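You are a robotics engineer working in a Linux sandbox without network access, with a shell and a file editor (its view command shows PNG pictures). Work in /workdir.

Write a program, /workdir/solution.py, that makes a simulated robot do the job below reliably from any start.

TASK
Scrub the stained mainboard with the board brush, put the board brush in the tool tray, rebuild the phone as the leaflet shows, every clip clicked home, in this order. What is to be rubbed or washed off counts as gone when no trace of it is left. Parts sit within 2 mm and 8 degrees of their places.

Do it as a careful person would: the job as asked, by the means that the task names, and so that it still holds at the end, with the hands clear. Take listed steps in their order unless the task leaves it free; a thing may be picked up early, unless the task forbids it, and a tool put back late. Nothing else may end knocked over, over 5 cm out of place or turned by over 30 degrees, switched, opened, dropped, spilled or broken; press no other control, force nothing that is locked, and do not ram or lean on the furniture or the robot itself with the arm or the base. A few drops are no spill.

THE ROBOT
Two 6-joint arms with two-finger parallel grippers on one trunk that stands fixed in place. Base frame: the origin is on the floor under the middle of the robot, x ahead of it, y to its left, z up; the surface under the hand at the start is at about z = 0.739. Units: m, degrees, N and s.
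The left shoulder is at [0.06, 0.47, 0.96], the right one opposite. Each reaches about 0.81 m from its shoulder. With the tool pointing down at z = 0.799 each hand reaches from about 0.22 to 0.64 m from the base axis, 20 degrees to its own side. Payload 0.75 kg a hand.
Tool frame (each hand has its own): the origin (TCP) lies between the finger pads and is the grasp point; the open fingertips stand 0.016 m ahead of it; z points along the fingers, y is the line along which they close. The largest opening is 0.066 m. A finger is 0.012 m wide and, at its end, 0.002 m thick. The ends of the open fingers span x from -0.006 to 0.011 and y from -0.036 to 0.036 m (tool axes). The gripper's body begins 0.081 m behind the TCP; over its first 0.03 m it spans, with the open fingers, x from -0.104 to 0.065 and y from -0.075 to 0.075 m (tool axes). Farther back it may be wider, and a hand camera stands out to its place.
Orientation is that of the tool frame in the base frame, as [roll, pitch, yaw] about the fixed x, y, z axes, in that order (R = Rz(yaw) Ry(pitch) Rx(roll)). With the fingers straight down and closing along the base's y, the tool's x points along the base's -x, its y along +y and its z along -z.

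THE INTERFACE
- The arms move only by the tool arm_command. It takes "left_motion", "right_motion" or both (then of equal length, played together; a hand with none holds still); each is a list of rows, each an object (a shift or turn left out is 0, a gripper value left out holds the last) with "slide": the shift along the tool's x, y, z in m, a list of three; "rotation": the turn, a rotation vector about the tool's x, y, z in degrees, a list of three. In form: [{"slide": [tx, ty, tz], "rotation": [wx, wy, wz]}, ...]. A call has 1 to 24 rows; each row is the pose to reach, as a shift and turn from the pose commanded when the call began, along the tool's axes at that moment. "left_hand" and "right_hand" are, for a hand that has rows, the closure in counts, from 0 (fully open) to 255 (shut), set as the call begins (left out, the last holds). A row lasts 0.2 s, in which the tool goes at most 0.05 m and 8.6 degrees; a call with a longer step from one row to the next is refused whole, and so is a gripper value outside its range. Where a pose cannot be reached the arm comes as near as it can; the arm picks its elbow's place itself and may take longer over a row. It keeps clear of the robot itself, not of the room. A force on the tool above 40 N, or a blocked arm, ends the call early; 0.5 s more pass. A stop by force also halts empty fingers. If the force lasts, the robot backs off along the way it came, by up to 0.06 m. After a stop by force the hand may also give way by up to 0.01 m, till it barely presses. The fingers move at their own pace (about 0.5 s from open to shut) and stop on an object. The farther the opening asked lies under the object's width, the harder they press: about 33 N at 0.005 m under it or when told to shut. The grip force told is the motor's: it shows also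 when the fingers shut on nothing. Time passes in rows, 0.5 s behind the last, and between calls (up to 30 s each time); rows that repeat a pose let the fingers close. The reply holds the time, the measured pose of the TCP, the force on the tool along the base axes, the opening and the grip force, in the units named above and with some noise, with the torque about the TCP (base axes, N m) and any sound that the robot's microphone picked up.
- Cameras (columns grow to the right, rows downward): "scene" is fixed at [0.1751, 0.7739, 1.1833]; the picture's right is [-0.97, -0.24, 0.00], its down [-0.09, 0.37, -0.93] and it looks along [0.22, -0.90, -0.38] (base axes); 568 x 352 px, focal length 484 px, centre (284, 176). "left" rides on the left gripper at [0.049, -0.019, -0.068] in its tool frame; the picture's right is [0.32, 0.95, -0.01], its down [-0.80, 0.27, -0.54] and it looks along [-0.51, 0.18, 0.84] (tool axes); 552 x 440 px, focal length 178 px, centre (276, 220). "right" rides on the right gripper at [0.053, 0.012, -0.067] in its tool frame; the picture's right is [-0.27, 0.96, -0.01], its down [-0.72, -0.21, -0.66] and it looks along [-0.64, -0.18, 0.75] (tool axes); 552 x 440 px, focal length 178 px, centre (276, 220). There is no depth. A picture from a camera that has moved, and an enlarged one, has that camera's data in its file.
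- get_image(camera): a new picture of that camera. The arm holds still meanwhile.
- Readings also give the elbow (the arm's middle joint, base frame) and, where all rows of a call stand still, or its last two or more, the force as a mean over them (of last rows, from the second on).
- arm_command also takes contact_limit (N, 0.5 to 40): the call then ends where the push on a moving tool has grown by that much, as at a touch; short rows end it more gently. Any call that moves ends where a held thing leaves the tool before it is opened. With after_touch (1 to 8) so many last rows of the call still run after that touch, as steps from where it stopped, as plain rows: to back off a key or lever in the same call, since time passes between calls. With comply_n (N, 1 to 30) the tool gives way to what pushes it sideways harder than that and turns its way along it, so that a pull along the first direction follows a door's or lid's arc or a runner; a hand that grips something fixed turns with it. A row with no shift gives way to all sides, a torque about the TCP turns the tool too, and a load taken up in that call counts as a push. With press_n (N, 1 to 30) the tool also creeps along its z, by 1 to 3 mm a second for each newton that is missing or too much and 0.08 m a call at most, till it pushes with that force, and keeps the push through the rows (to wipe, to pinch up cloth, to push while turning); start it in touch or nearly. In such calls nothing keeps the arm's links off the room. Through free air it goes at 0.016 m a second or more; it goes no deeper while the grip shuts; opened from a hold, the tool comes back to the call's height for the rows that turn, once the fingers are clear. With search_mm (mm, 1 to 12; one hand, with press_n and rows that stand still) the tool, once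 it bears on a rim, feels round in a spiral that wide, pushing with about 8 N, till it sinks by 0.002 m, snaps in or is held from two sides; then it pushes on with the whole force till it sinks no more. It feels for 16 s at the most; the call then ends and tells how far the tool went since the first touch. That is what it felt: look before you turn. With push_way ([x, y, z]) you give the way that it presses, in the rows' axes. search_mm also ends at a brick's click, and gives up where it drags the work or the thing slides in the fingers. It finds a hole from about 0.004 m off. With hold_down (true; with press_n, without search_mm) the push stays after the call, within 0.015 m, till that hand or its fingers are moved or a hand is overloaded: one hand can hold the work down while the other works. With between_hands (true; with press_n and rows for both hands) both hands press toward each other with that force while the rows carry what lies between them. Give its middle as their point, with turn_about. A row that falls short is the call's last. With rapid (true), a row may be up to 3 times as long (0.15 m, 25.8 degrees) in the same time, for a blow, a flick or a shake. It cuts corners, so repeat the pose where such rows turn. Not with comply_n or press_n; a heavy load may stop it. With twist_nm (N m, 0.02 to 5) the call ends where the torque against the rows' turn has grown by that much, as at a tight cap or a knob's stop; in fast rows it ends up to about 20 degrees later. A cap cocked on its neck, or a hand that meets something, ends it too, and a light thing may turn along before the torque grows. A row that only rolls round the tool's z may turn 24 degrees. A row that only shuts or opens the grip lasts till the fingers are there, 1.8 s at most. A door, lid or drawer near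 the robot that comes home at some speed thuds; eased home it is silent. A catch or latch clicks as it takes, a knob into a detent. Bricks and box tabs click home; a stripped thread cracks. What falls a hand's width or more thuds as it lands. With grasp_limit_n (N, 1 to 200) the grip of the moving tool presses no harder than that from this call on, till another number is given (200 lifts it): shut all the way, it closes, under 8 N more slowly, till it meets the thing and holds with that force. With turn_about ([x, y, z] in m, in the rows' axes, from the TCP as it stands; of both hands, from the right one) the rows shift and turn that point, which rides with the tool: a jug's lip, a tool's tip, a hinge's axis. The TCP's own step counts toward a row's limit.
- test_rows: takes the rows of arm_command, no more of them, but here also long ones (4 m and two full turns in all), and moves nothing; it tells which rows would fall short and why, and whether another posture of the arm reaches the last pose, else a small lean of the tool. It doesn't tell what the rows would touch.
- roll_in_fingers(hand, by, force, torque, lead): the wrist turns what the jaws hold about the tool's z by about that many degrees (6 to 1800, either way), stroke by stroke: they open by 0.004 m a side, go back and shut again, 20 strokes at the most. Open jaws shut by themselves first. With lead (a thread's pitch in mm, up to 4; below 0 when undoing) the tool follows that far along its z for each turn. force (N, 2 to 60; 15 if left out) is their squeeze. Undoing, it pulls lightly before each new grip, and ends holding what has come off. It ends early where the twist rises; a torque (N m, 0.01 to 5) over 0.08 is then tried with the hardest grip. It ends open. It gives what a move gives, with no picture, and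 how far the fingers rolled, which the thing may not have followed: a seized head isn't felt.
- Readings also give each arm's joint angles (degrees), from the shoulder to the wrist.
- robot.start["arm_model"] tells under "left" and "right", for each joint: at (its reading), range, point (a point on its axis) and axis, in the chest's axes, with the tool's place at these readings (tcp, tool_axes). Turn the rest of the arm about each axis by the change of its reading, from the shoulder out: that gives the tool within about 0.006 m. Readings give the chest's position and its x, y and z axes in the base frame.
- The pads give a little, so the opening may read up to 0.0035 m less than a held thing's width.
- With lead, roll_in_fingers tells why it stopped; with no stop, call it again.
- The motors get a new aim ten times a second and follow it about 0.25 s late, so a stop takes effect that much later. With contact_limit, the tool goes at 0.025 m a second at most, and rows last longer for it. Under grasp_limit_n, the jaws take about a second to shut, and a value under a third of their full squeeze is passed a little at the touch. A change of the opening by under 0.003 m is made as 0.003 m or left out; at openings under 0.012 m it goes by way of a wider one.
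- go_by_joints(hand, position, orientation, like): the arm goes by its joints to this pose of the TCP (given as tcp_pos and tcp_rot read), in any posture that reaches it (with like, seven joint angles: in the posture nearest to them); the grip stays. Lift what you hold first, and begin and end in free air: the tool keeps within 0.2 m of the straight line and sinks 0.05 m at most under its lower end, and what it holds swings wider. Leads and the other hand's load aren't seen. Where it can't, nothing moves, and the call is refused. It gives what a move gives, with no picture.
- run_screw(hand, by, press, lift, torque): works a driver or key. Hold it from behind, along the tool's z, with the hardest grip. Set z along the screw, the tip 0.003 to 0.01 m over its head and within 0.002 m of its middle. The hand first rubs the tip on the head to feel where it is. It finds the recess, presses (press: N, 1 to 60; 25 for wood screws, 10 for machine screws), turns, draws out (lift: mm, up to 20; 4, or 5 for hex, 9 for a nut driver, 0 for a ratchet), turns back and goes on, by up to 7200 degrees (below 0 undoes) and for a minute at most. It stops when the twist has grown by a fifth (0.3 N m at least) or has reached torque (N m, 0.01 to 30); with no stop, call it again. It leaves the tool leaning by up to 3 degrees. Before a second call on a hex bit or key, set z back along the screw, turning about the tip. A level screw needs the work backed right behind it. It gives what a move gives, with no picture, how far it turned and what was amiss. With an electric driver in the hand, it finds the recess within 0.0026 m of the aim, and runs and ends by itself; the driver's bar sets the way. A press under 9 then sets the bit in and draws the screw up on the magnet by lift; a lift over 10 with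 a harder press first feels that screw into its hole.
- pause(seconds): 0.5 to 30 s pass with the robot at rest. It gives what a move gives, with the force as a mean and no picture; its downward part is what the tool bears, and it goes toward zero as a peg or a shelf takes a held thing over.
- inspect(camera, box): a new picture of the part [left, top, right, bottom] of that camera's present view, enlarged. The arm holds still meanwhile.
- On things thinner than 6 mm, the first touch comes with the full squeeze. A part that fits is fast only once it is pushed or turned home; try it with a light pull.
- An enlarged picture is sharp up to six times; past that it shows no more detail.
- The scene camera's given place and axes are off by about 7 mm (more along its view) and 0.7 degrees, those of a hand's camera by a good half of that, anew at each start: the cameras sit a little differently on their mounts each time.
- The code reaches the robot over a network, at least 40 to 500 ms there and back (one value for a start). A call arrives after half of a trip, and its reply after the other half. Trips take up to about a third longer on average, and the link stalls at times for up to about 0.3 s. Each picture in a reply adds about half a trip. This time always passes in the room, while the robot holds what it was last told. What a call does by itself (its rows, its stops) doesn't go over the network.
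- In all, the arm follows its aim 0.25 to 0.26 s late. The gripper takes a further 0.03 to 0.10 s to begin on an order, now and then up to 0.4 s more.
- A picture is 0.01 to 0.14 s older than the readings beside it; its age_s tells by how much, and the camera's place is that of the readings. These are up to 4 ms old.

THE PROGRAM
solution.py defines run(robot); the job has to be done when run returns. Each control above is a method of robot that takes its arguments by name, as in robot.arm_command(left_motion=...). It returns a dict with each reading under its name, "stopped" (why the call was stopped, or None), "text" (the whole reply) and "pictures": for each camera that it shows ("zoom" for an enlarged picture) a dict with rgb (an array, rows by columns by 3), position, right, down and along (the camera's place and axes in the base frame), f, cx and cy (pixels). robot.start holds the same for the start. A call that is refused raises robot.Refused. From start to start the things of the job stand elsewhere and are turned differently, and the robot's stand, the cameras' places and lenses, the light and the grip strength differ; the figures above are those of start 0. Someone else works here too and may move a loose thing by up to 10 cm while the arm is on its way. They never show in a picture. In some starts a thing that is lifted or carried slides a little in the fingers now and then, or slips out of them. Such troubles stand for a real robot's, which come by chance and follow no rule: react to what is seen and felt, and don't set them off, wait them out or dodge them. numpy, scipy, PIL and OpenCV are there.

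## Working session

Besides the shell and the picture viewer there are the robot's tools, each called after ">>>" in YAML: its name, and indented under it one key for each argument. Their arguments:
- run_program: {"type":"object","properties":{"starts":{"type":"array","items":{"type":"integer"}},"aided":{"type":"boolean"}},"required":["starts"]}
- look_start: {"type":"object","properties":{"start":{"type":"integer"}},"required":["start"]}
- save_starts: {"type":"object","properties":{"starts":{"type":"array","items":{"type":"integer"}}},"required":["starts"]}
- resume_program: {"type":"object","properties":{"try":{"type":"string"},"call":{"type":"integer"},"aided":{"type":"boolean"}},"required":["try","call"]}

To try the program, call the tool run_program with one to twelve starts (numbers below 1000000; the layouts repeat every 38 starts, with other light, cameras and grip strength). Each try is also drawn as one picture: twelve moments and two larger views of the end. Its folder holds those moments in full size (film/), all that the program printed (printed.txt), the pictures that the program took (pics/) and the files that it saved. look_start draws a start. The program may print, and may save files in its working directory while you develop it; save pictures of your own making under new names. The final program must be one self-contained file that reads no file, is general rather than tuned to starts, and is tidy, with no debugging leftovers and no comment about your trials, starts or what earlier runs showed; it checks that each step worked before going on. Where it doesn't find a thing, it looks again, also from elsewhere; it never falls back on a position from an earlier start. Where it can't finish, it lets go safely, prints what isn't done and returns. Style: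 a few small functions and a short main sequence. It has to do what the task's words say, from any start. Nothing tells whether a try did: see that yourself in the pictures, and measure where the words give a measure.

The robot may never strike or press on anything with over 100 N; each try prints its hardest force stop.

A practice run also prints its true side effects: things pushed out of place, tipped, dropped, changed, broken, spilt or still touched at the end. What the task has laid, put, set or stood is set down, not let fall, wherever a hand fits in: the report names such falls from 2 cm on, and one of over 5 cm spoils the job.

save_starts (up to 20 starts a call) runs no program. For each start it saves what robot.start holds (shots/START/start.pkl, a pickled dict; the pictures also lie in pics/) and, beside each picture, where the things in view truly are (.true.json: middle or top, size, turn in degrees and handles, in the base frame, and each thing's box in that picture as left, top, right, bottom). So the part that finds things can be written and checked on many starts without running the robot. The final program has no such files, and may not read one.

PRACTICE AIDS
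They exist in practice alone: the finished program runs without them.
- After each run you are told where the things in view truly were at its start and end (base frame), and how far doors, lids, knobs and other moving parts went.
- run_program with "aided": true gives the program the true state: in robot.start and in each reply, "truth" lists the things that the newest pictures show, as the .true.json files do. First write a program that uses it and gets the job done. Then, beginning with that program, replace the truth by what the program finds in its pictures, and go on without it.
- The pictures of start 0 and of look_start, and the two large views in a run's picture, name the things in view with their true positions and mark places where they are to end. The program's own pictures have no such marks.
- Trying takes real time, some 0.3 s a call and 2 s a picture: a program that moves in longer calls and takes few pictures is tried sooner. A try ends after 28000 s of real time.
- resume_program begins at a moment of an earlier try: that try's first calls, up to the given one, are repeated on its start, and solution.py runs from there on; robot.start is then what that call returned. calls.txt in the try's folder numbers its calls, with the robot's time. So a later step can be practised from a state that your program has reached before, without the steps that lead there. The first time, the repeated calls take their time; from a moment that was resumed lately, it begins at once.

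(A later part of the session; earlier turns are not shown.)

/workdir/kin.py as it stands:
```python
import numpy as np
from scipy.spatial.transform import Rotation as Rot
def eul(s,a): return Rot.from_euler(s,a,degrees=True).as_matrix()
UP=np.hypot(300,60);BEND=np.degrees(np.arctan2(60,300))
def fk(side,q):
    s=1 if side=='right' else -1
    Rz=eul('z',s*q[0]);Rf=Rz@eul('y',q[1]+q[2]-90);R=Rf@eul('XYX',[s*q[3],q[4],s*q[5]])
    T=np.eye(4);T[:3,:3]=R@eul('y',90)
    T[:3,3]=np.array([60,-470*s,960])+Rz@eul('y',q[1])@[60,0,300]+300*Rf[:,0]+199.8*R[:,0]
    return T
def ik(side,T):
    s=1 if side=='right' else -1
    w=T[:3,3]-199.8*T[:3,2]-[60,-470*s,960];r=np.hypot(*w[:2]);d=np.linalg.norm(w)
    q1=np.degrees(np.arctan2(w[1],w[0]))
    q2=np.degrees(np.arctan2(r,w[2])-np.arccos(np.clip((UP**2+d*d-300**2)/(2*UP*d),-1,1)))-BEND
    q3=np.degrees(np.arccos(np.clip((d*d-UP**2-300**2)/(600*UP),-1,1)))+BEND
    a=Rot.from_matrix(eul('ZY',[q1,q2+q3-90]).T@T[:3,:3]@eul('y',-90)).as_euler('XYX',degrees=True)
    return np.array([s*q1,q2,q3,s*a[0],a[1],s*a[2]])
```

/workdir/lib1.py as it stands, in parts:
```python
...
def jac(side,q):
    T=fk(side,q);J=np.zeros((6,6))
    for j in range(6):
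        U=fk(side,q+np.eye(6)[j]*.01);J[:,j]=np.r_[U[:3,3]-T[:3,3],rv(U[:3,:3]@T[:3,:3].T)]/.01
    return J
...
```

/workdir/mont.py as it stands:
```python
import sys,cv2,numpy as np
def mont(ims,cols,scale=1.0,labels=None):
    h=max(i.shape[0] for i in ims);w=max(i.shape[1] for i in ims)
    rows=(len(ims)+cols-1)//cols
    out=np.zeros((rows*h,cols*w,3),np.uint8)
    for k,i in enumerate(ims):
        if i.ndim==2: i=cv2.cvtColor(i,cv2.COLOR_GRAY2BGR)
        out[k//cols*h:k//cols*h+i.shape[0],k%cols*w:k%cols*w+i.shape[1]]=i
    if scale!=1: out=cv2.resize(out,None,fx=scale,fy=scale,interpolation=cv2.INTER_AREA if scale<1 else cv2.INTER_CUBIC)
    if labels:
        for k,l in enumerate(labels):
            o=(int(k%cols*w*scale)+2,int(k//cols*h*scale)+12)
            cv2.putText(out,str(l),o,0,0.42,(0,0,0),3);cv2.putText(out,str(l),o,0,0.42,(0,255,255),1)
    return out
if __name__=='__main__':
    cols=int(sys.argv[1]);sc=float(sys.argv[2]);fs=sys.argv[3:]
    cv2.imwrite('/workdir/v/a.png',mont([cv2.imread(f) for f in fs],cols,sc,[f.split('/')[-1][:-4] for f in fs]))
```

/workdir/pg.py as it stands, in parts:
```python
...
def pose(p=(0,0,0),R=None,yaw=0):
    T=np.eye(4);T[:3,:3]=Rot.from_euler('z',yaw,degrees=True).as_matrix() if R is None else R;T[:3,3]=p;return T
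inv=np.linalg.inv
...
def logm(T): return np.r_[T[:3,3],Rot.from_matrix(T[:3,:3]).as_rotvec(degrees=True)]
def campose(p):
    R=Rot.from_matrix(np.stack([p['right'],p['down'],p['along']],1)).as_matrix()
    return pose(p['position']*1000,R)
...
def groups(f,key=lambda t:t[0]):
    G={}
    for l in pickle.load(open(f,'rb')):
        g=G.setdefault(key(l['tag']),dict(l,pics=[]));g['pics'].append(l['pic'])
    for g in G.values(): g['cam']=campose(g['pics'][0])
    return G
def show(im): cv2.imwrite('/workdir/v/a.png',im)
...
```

```bash
cd /workdir
python3 -c "
exec(open('kin.py').read());exec(open('lib1.py').read())
M=pickle.load(open('runs/011_start7/moves.pkl','rb'))[20:]
X=np.array([m[1]-m[2] for m in M]);Y=[]
for m in M:
    J=jac(m[0],m[2]);Y.append(J[:3].T@m[3]/1000*57.3+J[3:].T@m[4])
Y=np.array(Y);A=np.c_[X,np.ones(len(X))]
for Z in (Y,np.array([np.r_[m[3],m[4]] for m in M])):
  for j in range(6):
    p=np.linalg.lstsq(A,Z[:,j],rcond=None)[0];print(j,p,np.std(A@p-Z[:,j]).round(3),np.std(Z[:,j]).round(3))
"
cat kin.py lib1.py > solution.py; sed -n '/^def run/,$p' runs/009_start36/solution.py | sed 's/0.25 if k<2 else None/None/; s/^    def view/    R.go(pose([330,-400,950],aim(0)))\n    def view/; s/A.go(T,tol)/lead=A.lead.copy();A.go(T,tol);A.lead=lead/; s/300 if A is L else -300/400 if A is L else -400/' >> solution.py
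```

```text
0 [-1.21 -0.1  -0.11 -0.68 -0.16 -0.68 -0.17] 0.289 0.34
1 [-0.55 -1.9  -2.91 -1.48 -3.22 -0.25 -4.19] 0.531 1.298
2 [-0.94 -0.28 -4.21 -1.76 -6.42 -0.23 -3.29] 1.025 1.833
3 [-0.49 -0.04 -0.06 -0.38 -0.08 -0.3  -0.09] 0.092 0.122
4 [-0.59  0.58 -2.35 -0.81 -4.14 -0.08 -0.98] 0.677 1.101
5 [-0.12 -0.04  0.01 -0.19  0.01 -0.09 -0.05] 0.042 0.05
0 [ 3.67 -2.22  8.66  4.38 15.26  1.32  3.71] 2.536 4.124
1 [ 0.44 -2.61  8.49  2.25 15.01 -0.58  3.17] 2.647 4.048
2 [0.32 4.16 2.47 1.83 0.93 0.38 6.51] 0.604 1.615
3 [-0.03 -0.03 -0.1  -0.16 -0.08 -0.06 -0.14] 0.07 0.078
4 [-0.04  0.06  0.08  0.09  0.08 -0.01  0.17] 0.063 0.072
5 [ 0.12  0.05 -0.02  0.19 -0.02  0.08  0.05] 0.043 0.051
```

>>> run_program:
  starts: [36]
  aided: true

```text
start 36: the program ran to its end; ended at 232 s after 353 calls; force stops 0; side effects: none; picture: runs/012_start36/film.png
truly, at the start (base frame, m): board brush middle [0.294, 0.141, 0.752], turned -71.0 degrees; stained mainboard middle [0.403, 0.383, 0.759], turned -81.0 degrees; tool tray top [0.35, -0.09, 0.748], turned -78.0 degrees; charging board middle [0.458, 0.316, 0.759], turned -66.0 degrees; flat battery middle [0.532, -0.136, 0.759], turned 81.0 degrees; wide camera middle [0.373, 0.448, 0.757], turned 52.0 degrees; loudspeaker middle [0.395, 0.308, 0.759], turned -56.0 degrees; link ribbon middle [0.453, -0.137, 0.758], turned 93.0 degrees; board shield middle [0.494, -0.242, 0.758], turned 88.0 degrees; fingerprint sensor middle [0.401, 0.251, 0.758], turned -81.0 degrees; back cover middle [0.614, -0.186, 0.761], turned 83.0 degrees; camera bezel middle [0.551, -0.243, 0.758], turned 85.0 degrees; tool tray middle [0.35, -0.09, 0.755], turned -78.0 degrees; phone frame middle [0.474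, 0.069, 0.769], turned -105.0 degrees; phone jig middle [0.474, 0.069, 0.757], turned -105.0 degrees; small parts tray middle [0.456, 0.341, 0.752], turned -81.0 degrees
truly, at the end (base frame, m): board brush middle [0.294, 0.141, 0.752], turned -71.0 degrees; stained mainboard middle [0.403, 0.383, 0.759], turned -81.0 degrees; tool tray top [0.35, -0.09, 0.748], turned -78.0 degrees; coin motor middle [0.481, 0.267, 0.759], turned 92.0 degrees; charging board middle [0.458, 0.316, 0.759], turned -66.0 degrees; flat battery middle [0.532, -0.136, 0.759], turned 81.0 degrees; loudspeaker middle [0.395, 0.308, 0.759], turned -56.0 degrees; link ribbon middle [0.453, -0.137, 0.758], turned 93.0 degrees; board shield middle [0.494, -0.242, 0.758], turned 88.0 degrees; fingerprint sensor middle [0.401, 0.251, 0.758], turned -81.0 degrees; back cover middle [0.614, -0.186, 0.761], turned 83.0 degrees; camera bezel middle [0.551, -0.243, 0.758], turned 85.0 degrees; small parts tray middle [0.456, 0.341, 0.752], turned -81.0 degrees; screen cloth middle [0.489, 0.589, 0.766], its own corners [[0.589, 0.616, 0.751], [0.547, 0.628, 0.746], [0.393, 0.641, 0.745], [0.522, 0.49, 0.751]], 24% lying open; red banana plug middle [0.61, -0.393, 0.749], turned 100.0 degrees; yellow banana plug middle [0.614, -0.413, 0.749], turned 100.0 degrees
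0 66.0
64 49.0
128 33.0
192 16.0
224 8.1
255 0.0
0 66.0
64 49.0
128 33.0
192 16.0
224 8.1
255 0.0
```

```bash
cd /workdir; python3 -c "
from pg import *
G=groups('runs/012_start36/parts.pkl')
import collections
print(collections.Counter(k[0] for k in G))
ims=[]
for side in ('left','right'):
    for g,js in ((0,(1,2)),(128,(0,1,2)),(224,(0,1)),(255,(1,))):
        for j in js: ims.append((255*(G[('fingers',g,side)]['pics'][j]['rgb'][...,::-1]/255)**.6).astype(np.uint8))
show(mont(ims,4,.8))
for side in ('left','right'):
    g=G[('fingers',0,side)];print(logm(inv(g['Tt'])@g['cam']))
"
```

```text
Counter({'fingers': 12, 'phone frame': 10, 'stained mainboard': 5, 'charging board': 5, 'loudspeaker': 5, 'fingerprint sensor': 5, 'selfie camera': 5, 'earpiece': 5, 'coin motor': 5, 'main camera': 5, 'wide camera': 5, 'board brush': 5, 'flat battery': 5, 'link ribbon': 5, 'board shield': 5, 'camera bezel': 5, 'back cover': 5})
[ 49.28 -11.02 -71.38 -32.75 -29.13  69.78]
[ 53.01  19.21 -68.19 -27.34 -33.01 104.64]
```

View /workdir/v/a.png

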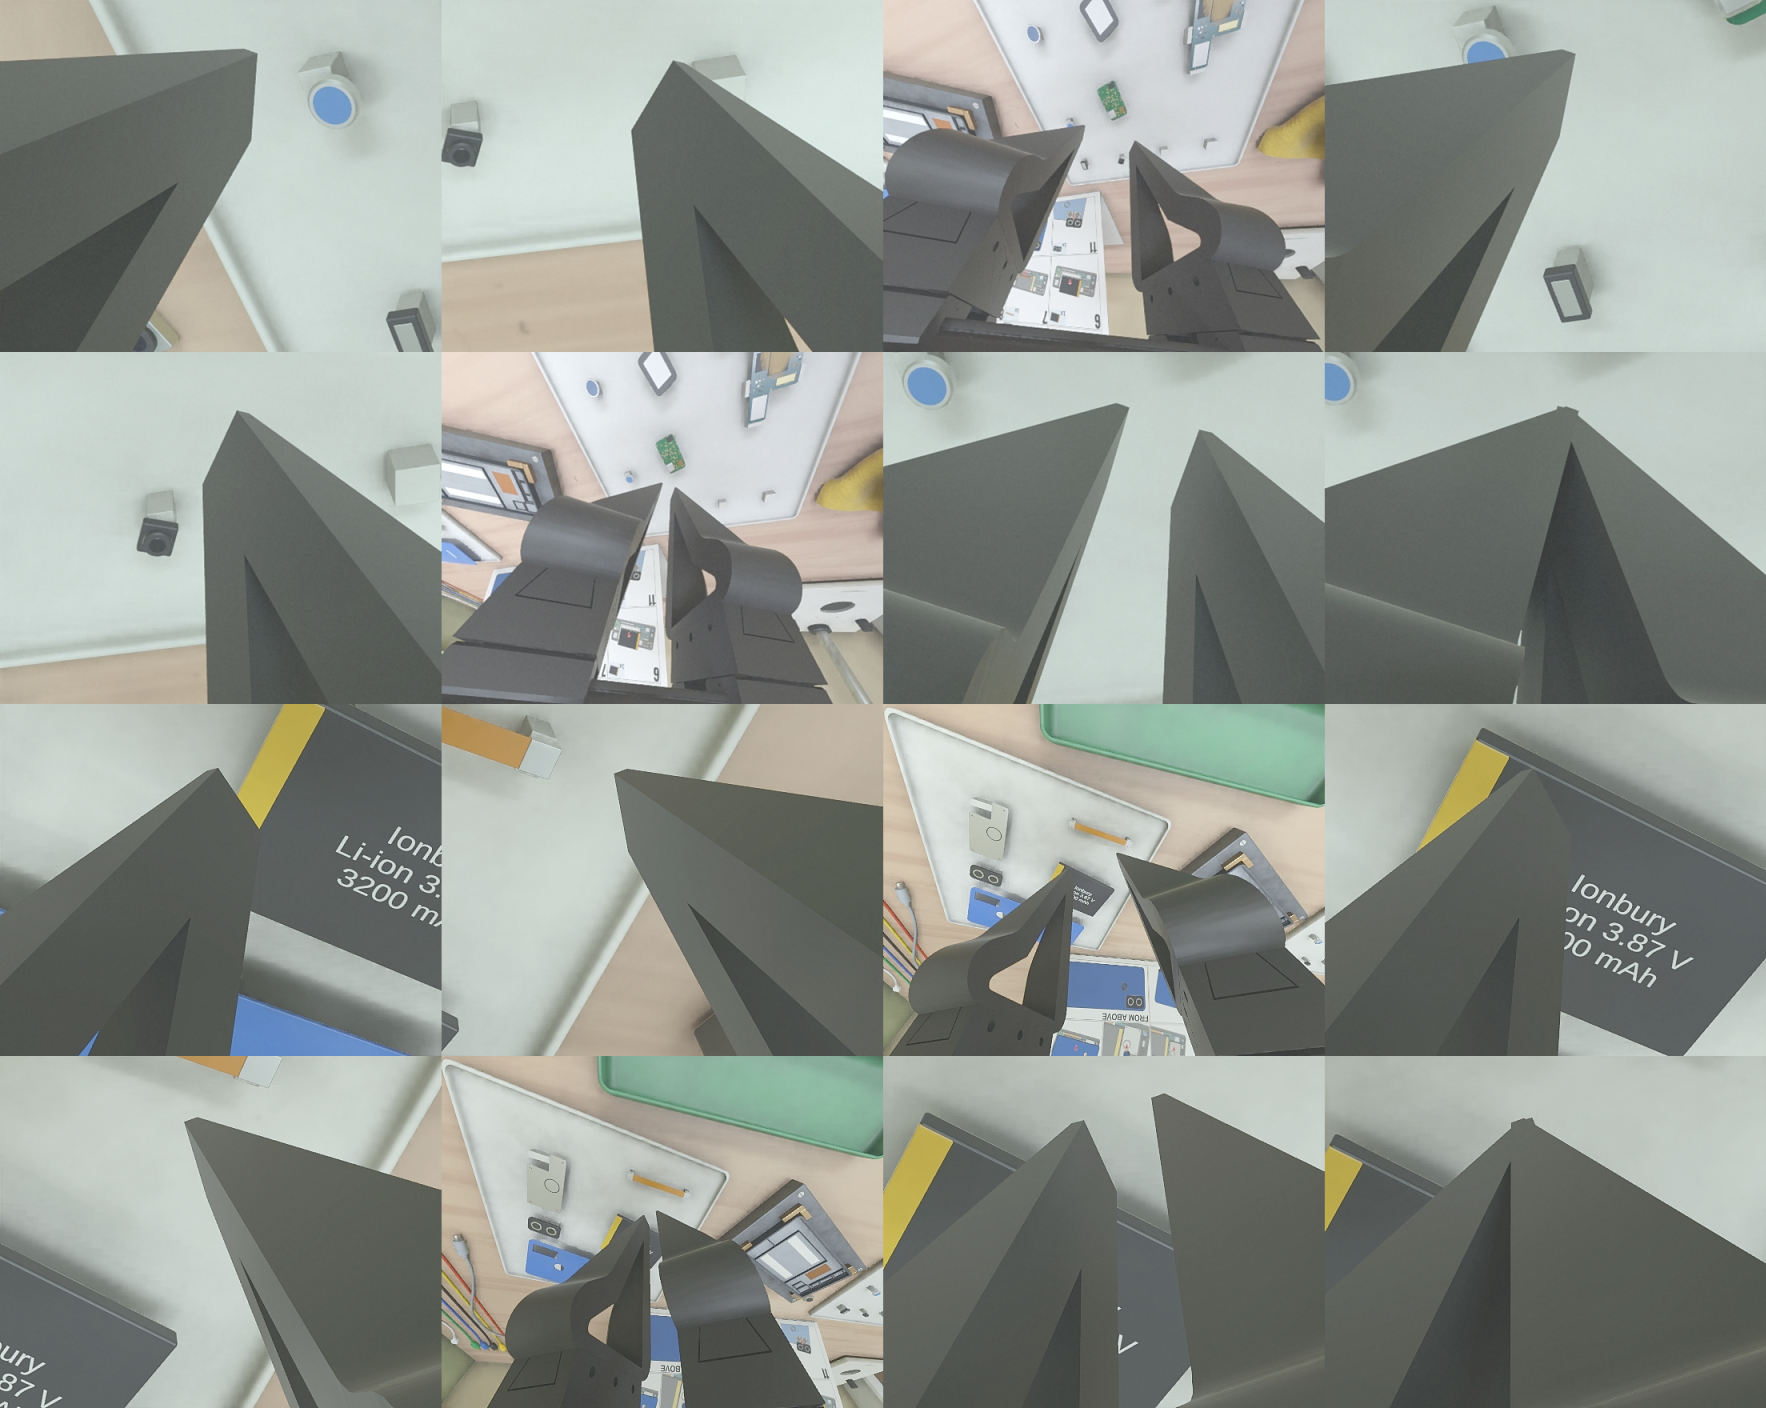

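```bash
cd /workdir; cat > a4.py <<'E'
from pg import *
from scipy.optimize import least_squares
G=groups('runs/012_start36/parts.pkl')
# (side,g,picidx,sign): A,A',B,H, pt on outer-front edge, pt on inner-back edge, pt on inner-front edge
D={('left',0,1,-1):[(257,54),(244,49),(251,141),(178,183),(2,61),(127,350),(2,153)],('left',0,2,1):[(674,61),(685,64),(632,131),(695,206),(881,202),(654,350),(881,308)],
('left',128,1,-1):[(1575,54),(1562,50),(1559,137),(1514,187),(1327,85),(1467,350),None],('left',128,2,1):[(237,410),(249,414),(203,485),(245,556),(440,556),(207,702),(405,702)],
('left',224,1,-1):[(1129,408),(1117,404),None,None,(885,465),None,None],('left',224,1,1):[(1200,429),(1211,433),(1171,508),(1196,574),(1323,520),(1163,702),(1323,694)],
('right',0,1,-1):[(218,768),(207,771),(259,829),(190,917),(2,921),(230,1054),None],('right',0,2,1):[(615,773),(628,769),(628,852),(688,903),(881,806),(733,1054),(881,940)],
('right',224,1,-1):[(1084,1120),(1072,1124),(1117,1191),(1081,1269),(885,1272),(1114,1406),None],('right',224,1,1):[(1152,1098),(1164,1093),None,None,(1323,1171),None,(1190,1395)]}
for side in ('left','right'):
    rays=[[] for _ in range(7)]
    for (s,g,j,sg),pts in D.items():
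        if s!=side: continue
        v=G[('fingers',g,s)];p=v['pics'][j];X=inv(v['Tt'])@v['cam']
        for k,u in enumerate(pts):
            if u is None: continue
            u=np.array(u)/.8%[552,440];d=X[:3,:3]@np.r_[(u-[p['cx'],p['cy']])/p['f'],1]
            o=X[:3,3]*[1,sg,1]-[0,v['open']/2,0];rays[k].append((o,d*[1,sg,1]/np.linalg.norm(d)))
    P=[]
    for k in range(4):
        r=least_squares(lambda x:np.concatenate([np.cross(x-o,d) for o,d in rays[k]]),np.zeros(3));P.append(r.x);print(side,k,r.x,np.abs(r.fun).max().round(2))
    for k,b in ((4,1),(5,2),(6,0)):
        r=least_squares(lambda x:[np.cross(P[b]-o,d)@np.r_[x,-1]/np.linalg.norm(np.cross(P[b]-o,d)) for o,d in rays[k]],np.zeros(2));print('edge',k,r.x,np.abs(r.fun).max().round(3))
for s in range(0,38,3):
    d=pickle.load(open(f'shots/{s}/start.pkl','rb'))
    print(*[np.r_[logm(inv(pose(np.array(d[a+'_tcp_pos'])*1000,Rot.from_euler('xyz',d[a+'_tcp_rot'],degrees=True).as_matrix()))@campose(d['pictures'][a])).round(0),d['pictures'][a]['f']] for a in ('left','right')])
E
python3 a4.py
```

```text
left 0 [ 7.1   0.46 21.98] 0.64
left 1 [ 7.14  1.84 21.93] 0.71
left 2 [-3.34  0.51 22.29] 0.66
left 3 [0.11 2.53 4.44] 0.75
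edge 4 [0.15 0.53] 0.035
edge 5 [-0.35  0.1 ] 0.042
edge 6 [0.16 0.08] 0.053
right 0 [ 7.06 -0.51 18.52] 0.46
right 1 [ 7.08  0.87 18.56] 0.48
right 2 [-1.66 -1.02 17.18] 0.56
right 3 [1.42 1.03 0.85] 0.51
edge 4 [0.21 0.45] 0.026
edge 5 [-0.33  0.09] 0.043
edge 6 [0.21 0.11] 0.0
[ 49.  -19.  -67.  -28.  -20.   69.  178.5] [ 53.   14.  -66.  -29.  -38.  101.  177.7]
[ 48.  -17.  -72.  -30.  -21.   72.  197.5] [ 52.   15.  -67.  -26.  -38.  101.  185.5]
[ 50.  -19.  -67.  -29.  -19.   77.  178.9] [ 57.   10.  -70.  -25.  -29.   98.  175.6]
[ 48.  -14.  -68.  -37.  -25.   71.  214.4] [ 47.   17.  -70.  -23.  -37.   96.  206.5]
[ 49.  -18.  -66.  -31.  -23.   78.  199.5] [ 54.   10.  -66.  -23.  -34.  107.  181.9]
[ 50.  -10.  -71.  -35.  -26.   67.  193.7] [ 48.   10.  -66.  -25.  -30.  107.  185.1]
[ 49.  -11.  -70.  -32.  -20.   74.  201.1] [ 46.   10.  -66.  -24.  -33.  101.  195.9]
[ 50.  -14.  -70.  -32.  -18.   75.  192.5] [ 54.   13.  -67.  -23.  -34.   96.  196.8]
[ 47.   -9.  -66.  -30.  -29.   71.  177.9] [ 55.   23.  -70.  -28.  -31.  103.  208.1]
[ 51.   -8.  -66.  -34.  -26.   70.  215.8] [ 52.   15.  -70.  -25.  -40.  100.  211.7]
[ 54.  -14.  -70.  -33.  -29.   68.  178.7] [ 54.   11.  -68.  -26.  -29.  105.  220.2]
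[ 52.  -14.  -70.  -36.  -21.   75.  186.3] [ 55.   19.  -72.  -27.  -37.   97.  196.1]
[ 49.  -11.  -72.  -33.  -29.   70.  187.9] [ 53.   20.  -68.  -27.  -33.  105.  195.3]
```

```bash
cd /workdir; sed -i '/^for side in/,$d' a4.py; cat >> a4.py <<'E'
def res(x):
    sh=x[12:];P=[np.array([8.5,sh[0],17]),np.array([8.5,sh[1],17]),sh[2:5],sh[5:8]];r=[]
    for (s,g,j,sg),pts in D.items():
        v=G[('fingers',g,s)];p=v['pics'][j];X=inv(v['Tt'])@v['cam'];c=x[:6] if s=='left' else x[6:12]
        X=pose(X[:3,3]+c[:3],Rot.from_rotvec(c[3:],degrees=True).as_matrix()@X[:3,:3])
        for k,u in enumerate(pts):
            if u is None: continue
            u=np.array(u)/.8%[552,440];d=X[:3,:3]@np.r_[(u-[p['cx'],p['cy']])/p['f'],1]
            o=X[:3,3]*[1,sg,1]-[0,33*(1-g/255),0];d=d*[1,sg,1]/np.linalg.norm(d)
            if k<4: r+=list(np.cross(P[k]-o,d))
            else:
                n=np.cross(P[(1,2,0)[k-4]]-o,np.r_[sh[2*k:2*k+2],-1]);r.append(n@d/np.linalg.norm(n)*70)
    return np.r_[r,x[:12]*.1/np.tile([4,4,4,.4,.4,.4],2)]
r=least_squares(res,np.r_[np.zeros(12),0,1.4,-1,0,17,1,1,0,.2,.5,-.3,.1,.2,.1])
print(r.x[:12],r.x[12:].round(3).tolist(),np.std(r.fun),np.abs(r.fun).max())
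E
python3 a4.py
cat > a5.py <<'E'
from pg import *
import sys
G=groups('runs/012_start36/parts.pkl')
ims=[]
for n in ['stained mainboard','charging board','loudspeaker','fingerprint sensor','selfie camera','earpiece','coin motor','main camera','wide camera','flat battery','link ribbon','board shield','camera bezel']:
    for k in range(5):
        g=G.get((n,k,'left')) or G[(n,k,'right')]
        ims.append(g['pics'][1]['rgb'][...,::-1])
show(mont(ims,10,.36))
E
python3 a5.py
```

```text
[ 2.28  2.42 -1.96  1.12 -1.22 -0.06  0.34  1.49 -4.76  0.3   1.37  0.33] [0.017, 1.387, -1.323, -0.065, 16.748, 2.183, 1.904, -0.607, 0.206, 0.437, -0.337, 0.095, 0.173, 0.114] 0.25163519423738173 1.5951444594126696
```

View /workdir/v/a.png

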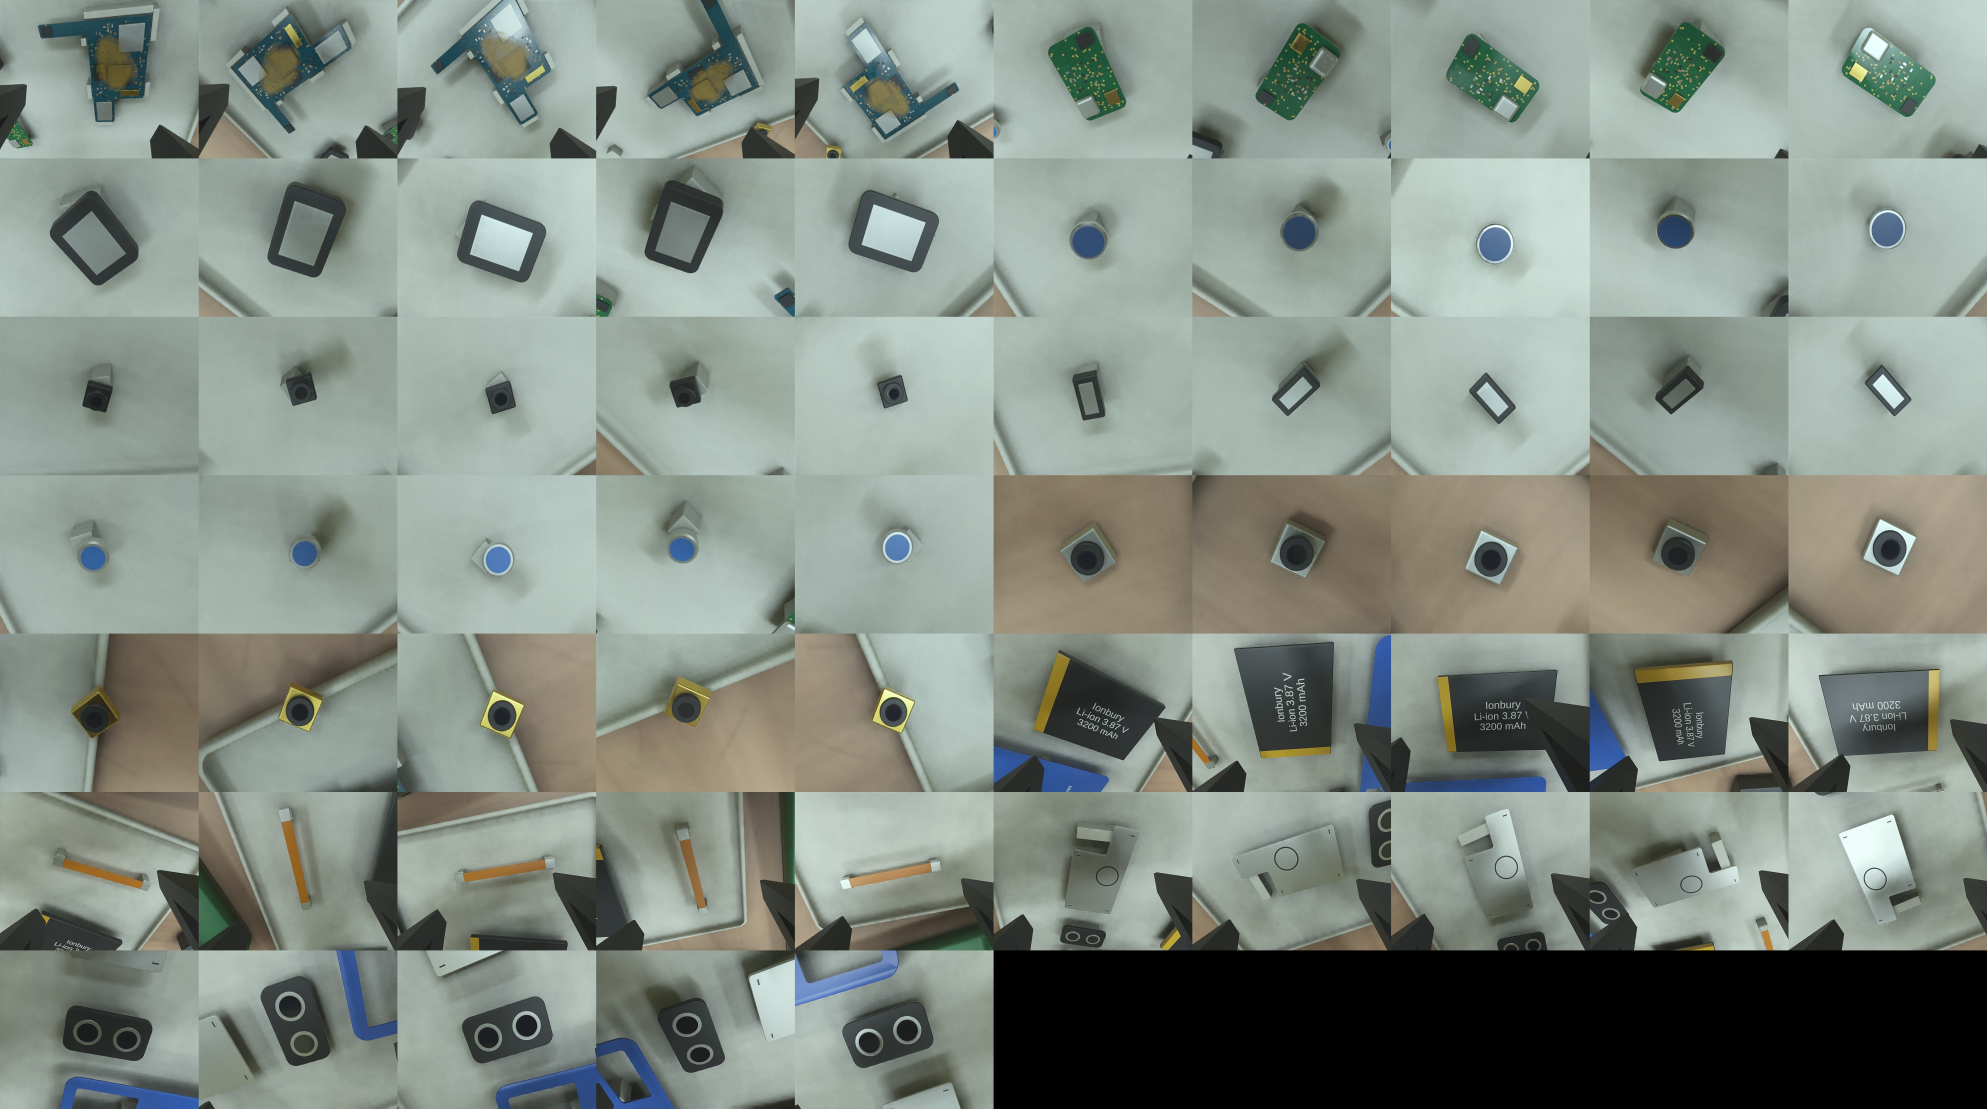

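```bash
cd /workdir && ls && wc -l *.py
```

```text
a3.py
a4.py
a5.py
geo.py
kin.py
lib0.py
lib1.py
m1.py
m2.py
mont.py
pg.py
pics
runs
shots
solution.py
start0
truth.py
v
   15 a3.py
   24 a4.py
    9 a5.py
   10 geo.py
   18 kin.py
   44 lib0.py
   70 lib1.py
   17 m1.py
   29 m2.py
   17 mont.py
  168 pg.py
  118 solution.py
    7 truth.py
  546 total
```

```bash
cd /workdir && cat kin.py lib1.py
```

```text
import numpy as np
from scipy.spatial.transform import Rotation as Rot
def eul(s,a): return Rot.from_euler(s,a,degrees=True).as_matrix()
UP=np.hypot(300,60);BEND=np.degrees(np.arctan2(60,300))
def fk(side,q):
    s=1 if side=='right' else -1
    Rz=eul('z',s*q[0]);Rf=Rz@eul('y',q[1]+q[2]-90);R=Rf@eul('XYX',[s*q[3],q[4],s*q[5]])
    T=np.eye(4);T[:3,:3]=R@eul('y',90)
    T[:3,3]=np.array([60,-470*s,960])+Rz@eul('y',q[1])@[60,0,300]+300*Rf[:,0]+199.8*R[:,0]
    return T
def ik(side,T):
    s=1 if side=='right' else -1
    w=T[:3,3]-199.8*T[:3,2]-[60,-470*s,960];r=np.hypot(*w[:2]);d=np.linalg.norm(w)
    q1=np.degrees(np.arctan2(w[1],w[0]))
    q2=np.degrees(np.arctan2(r,w[2])-np.arccos(np.clip((UP**2+d*d-300**2)/(2*UP*d),-1,1)))-BEND
    q3=np.degrees(np.arccos(np.clip((d*d-UP**2-300**2)/(600*UP),-1,1)))+BEND
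    a=Rot.from_matrix(eul('ZY',[q1,q2+q3-90]).T@T[:3,:3]@eul('y',-90)).as_euler('XYX',degrees=True)
    return np.array([s*q1,q2,q3,s*a[0],a[1],s*a[2]])
import numpy as np, time, pickle
from scipy.spatial.transform import Rotation as Rot
np.set_printoptions(precision=2,suppress=True,linewidth=170)
inv=np.linalg.inv
def eul(s,a): return Rot.from_euler(s,a,degrees=True).as_matrix()
def pose(p=(0,0,0),R=None,yaw=0):
    T=np.eye(4);T[:3,:3]=eul('z',yaw) if R is None else R;T[:3,3]=p;return T
def app(T,P): return np.asarray(P)@T[:3,:3].T+T[:3,3]
def rv(R): return Rot.from_matrix(R[:3,:3]).as_rotvec(degrees=True)
def campose(p): return pose(p['position']*1000,Rot.from_matrix(np.stack([p['right'],p['down'],p['along']],1)).as_matrix())
def aim(yaw,lean=0): return eul('z',yaw)@eul('y',180-lean)
def jac(side,q):
    T=fk(side,q);J=np.zeros((6,6))
    for j in range(6):
        U=fk(side,q+np.eye(6)[j]*.01);J[:,j]=np.r_[U[:3,3]-T[:3,3],rv(U[:3,:3]@T[:3,:3].T)]/.01
    return J
LOG=[];MOVES=[]
class Arm:
    def __init__(s,robot,side):
        s.robot=robot;s.side=side;s.take(robot.start)
        s.lead=np.array([[-.3,-2.0,-.9,-.2,-.3,-.4],[.3,-.65,0,.2,.05,.4]])
        s.X=inv(s.T)@campose(robot.start['pictures'][side])
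        s.sync(pose(s.T[:3,3],aim(0)))
    def sync(s,T):
        s.take(s.robot.go_by_joints(hand=s.side,position=list(T[:3,3]/1000),orientation=list(Rot.from_matrix(T[:3,:3]).as_euler('xyz',degrees=True))));s.qc=ik(s.side,T)
    def take(s,r):
        s.r=r;g=lambda k:np.array(r[s.side+'_'+k])
        T=pose(g('tcp_pos')*1000,eul('xyz',g('tcp_rot')));q=np.delete(g('joint angles'),2);s.raw=(T,q)
        U=fk(s.side,q);s.J=jac(s.side,q);w=1/np.array([.12,.12,.12,.06,.06,.06])
        s.q=q+np.linalg.lstsq(np.vstack([s.J*w[:,None],np.eye(6)/.04]),np.r_[np.r_[T[:3,3]-U[:3,3],rv(T[:3,:3]@U[:3,:3].T)]*w,np.zeros(6)],rcond=None)[0]
        s.T=fk(s.side,s.q);s.F=g('contact_force');s.M=g('moment');s.open=g('opening')*1000
        return r
    def play(s,qs,grip=None,**kw):
        C=inv(fk(s.side,s.qc));rows=[]
        for q in qs:
            D=C@fk(s.side,q);rows.append({'slide':list(D[:3,3]/1000),'rotation':list(rv(D))})
        kw[s.side+'_motion']=rows
        if grip is not None: kw[s.side+'_hand']=grip
        r=s.take(s.robot.arm_command(**kw));s.qc=qs[-1]
        MOVES.append((s.side,s.qc,s.q,s.F,s.M,s.raw,r['time_s']))
        if r['stopped']: print('STOP',r['text'])
        return r
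    def follow(s,path,**kw):
        q=s.q.copy();qc=s.qc.copy();out=[];way=np.zeros(6,int)
        for p in path:
            d=p-q;m=np.abs(d)>[.008,.008,.012,.1,.1,.1];way[m]=np.sign(d[m])
            qc=np.where(m,p+np.where(d>0,s.lead[1],s.lead[0]),qc);qc[1]=min(qc[1],69.95);q=np.where(m,p,q);out.append(qc)
        for i in range(0,len(out),24): s.play(out[i:i+24],**kw)
        for j in np.flatnonzero(way): s.lead[int(way[j]>0),j]=s.qc[j]-s.q[j]
    def go(s,T,tol=None,step=35):
        d=T[:3,3]-s.T[:3,3];w=rv(T[:3,:3]@s.T[:3,:3].T)
        n=int(max(np.linalg.norm(d)/step,np.linalg.norm(w)/6.5))+1
        ts=np.r_[np.arange(1,n)/n,1-.4/n,1-.1/n,1]
        lead=s.lead.copy()
        s.follow([ik(s.side,pose(s.T[:3,3]+t*d,Rot.from_rotvec(w*t,degrees=True).as_matrix()@s.T[:3,:3])) for t in ts])
        errs=[]
        for it in range(10 if tol else 0):
            e=T[:3,3]-s.T[:3,3];errs.append(np.linalg.norm(e))
            if errs[-1]<tol: break
            dq=ik(s.side,T)-s.q;dq[3:]*=np.abs(dq[3:])>.4
            dq[:3]=np.linalg.solve(s.J[:3,:3],e-s.J[:3,3:]@dq[3:])
            s.follow([s.q+dq])
        if tol: print('go',np.array(errs),s.lead[:,:3].ravel())
    def zoom(s,X,size):
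        p=s.robot.start['pictures'][s.side];C=app(inv(s.T@s.X),X);u=C[:2]/C[2]*p['f']+[276,220]
        k=np.clip(440*C[2]/p['f']/size,1,6);h=np.array([276,220])/k;u=np.clip(u,h,[552,440]-h)
        return s.robot.inspect(camera=s.side,box=[float(v) for v in np.r_[u-h,u+h]])['pictures']['zoom']
    def pic(s): return s.robot.get_image(camera=s.side)['pictures'][s.side]
def keep(tag,A,pic,**k): LOG.append(dict(tag=tag,side=A.side,p=A.T[:3,3]/1000,R=A.T[:3,:3],Tt=A.T,q=A.q,open=A.open,pic=pic,**k))
def dump(name): pickle.dump(LOG,open(name,'wb'));pickle.dump(MOVES,open('moves.pkl','wb'))
```

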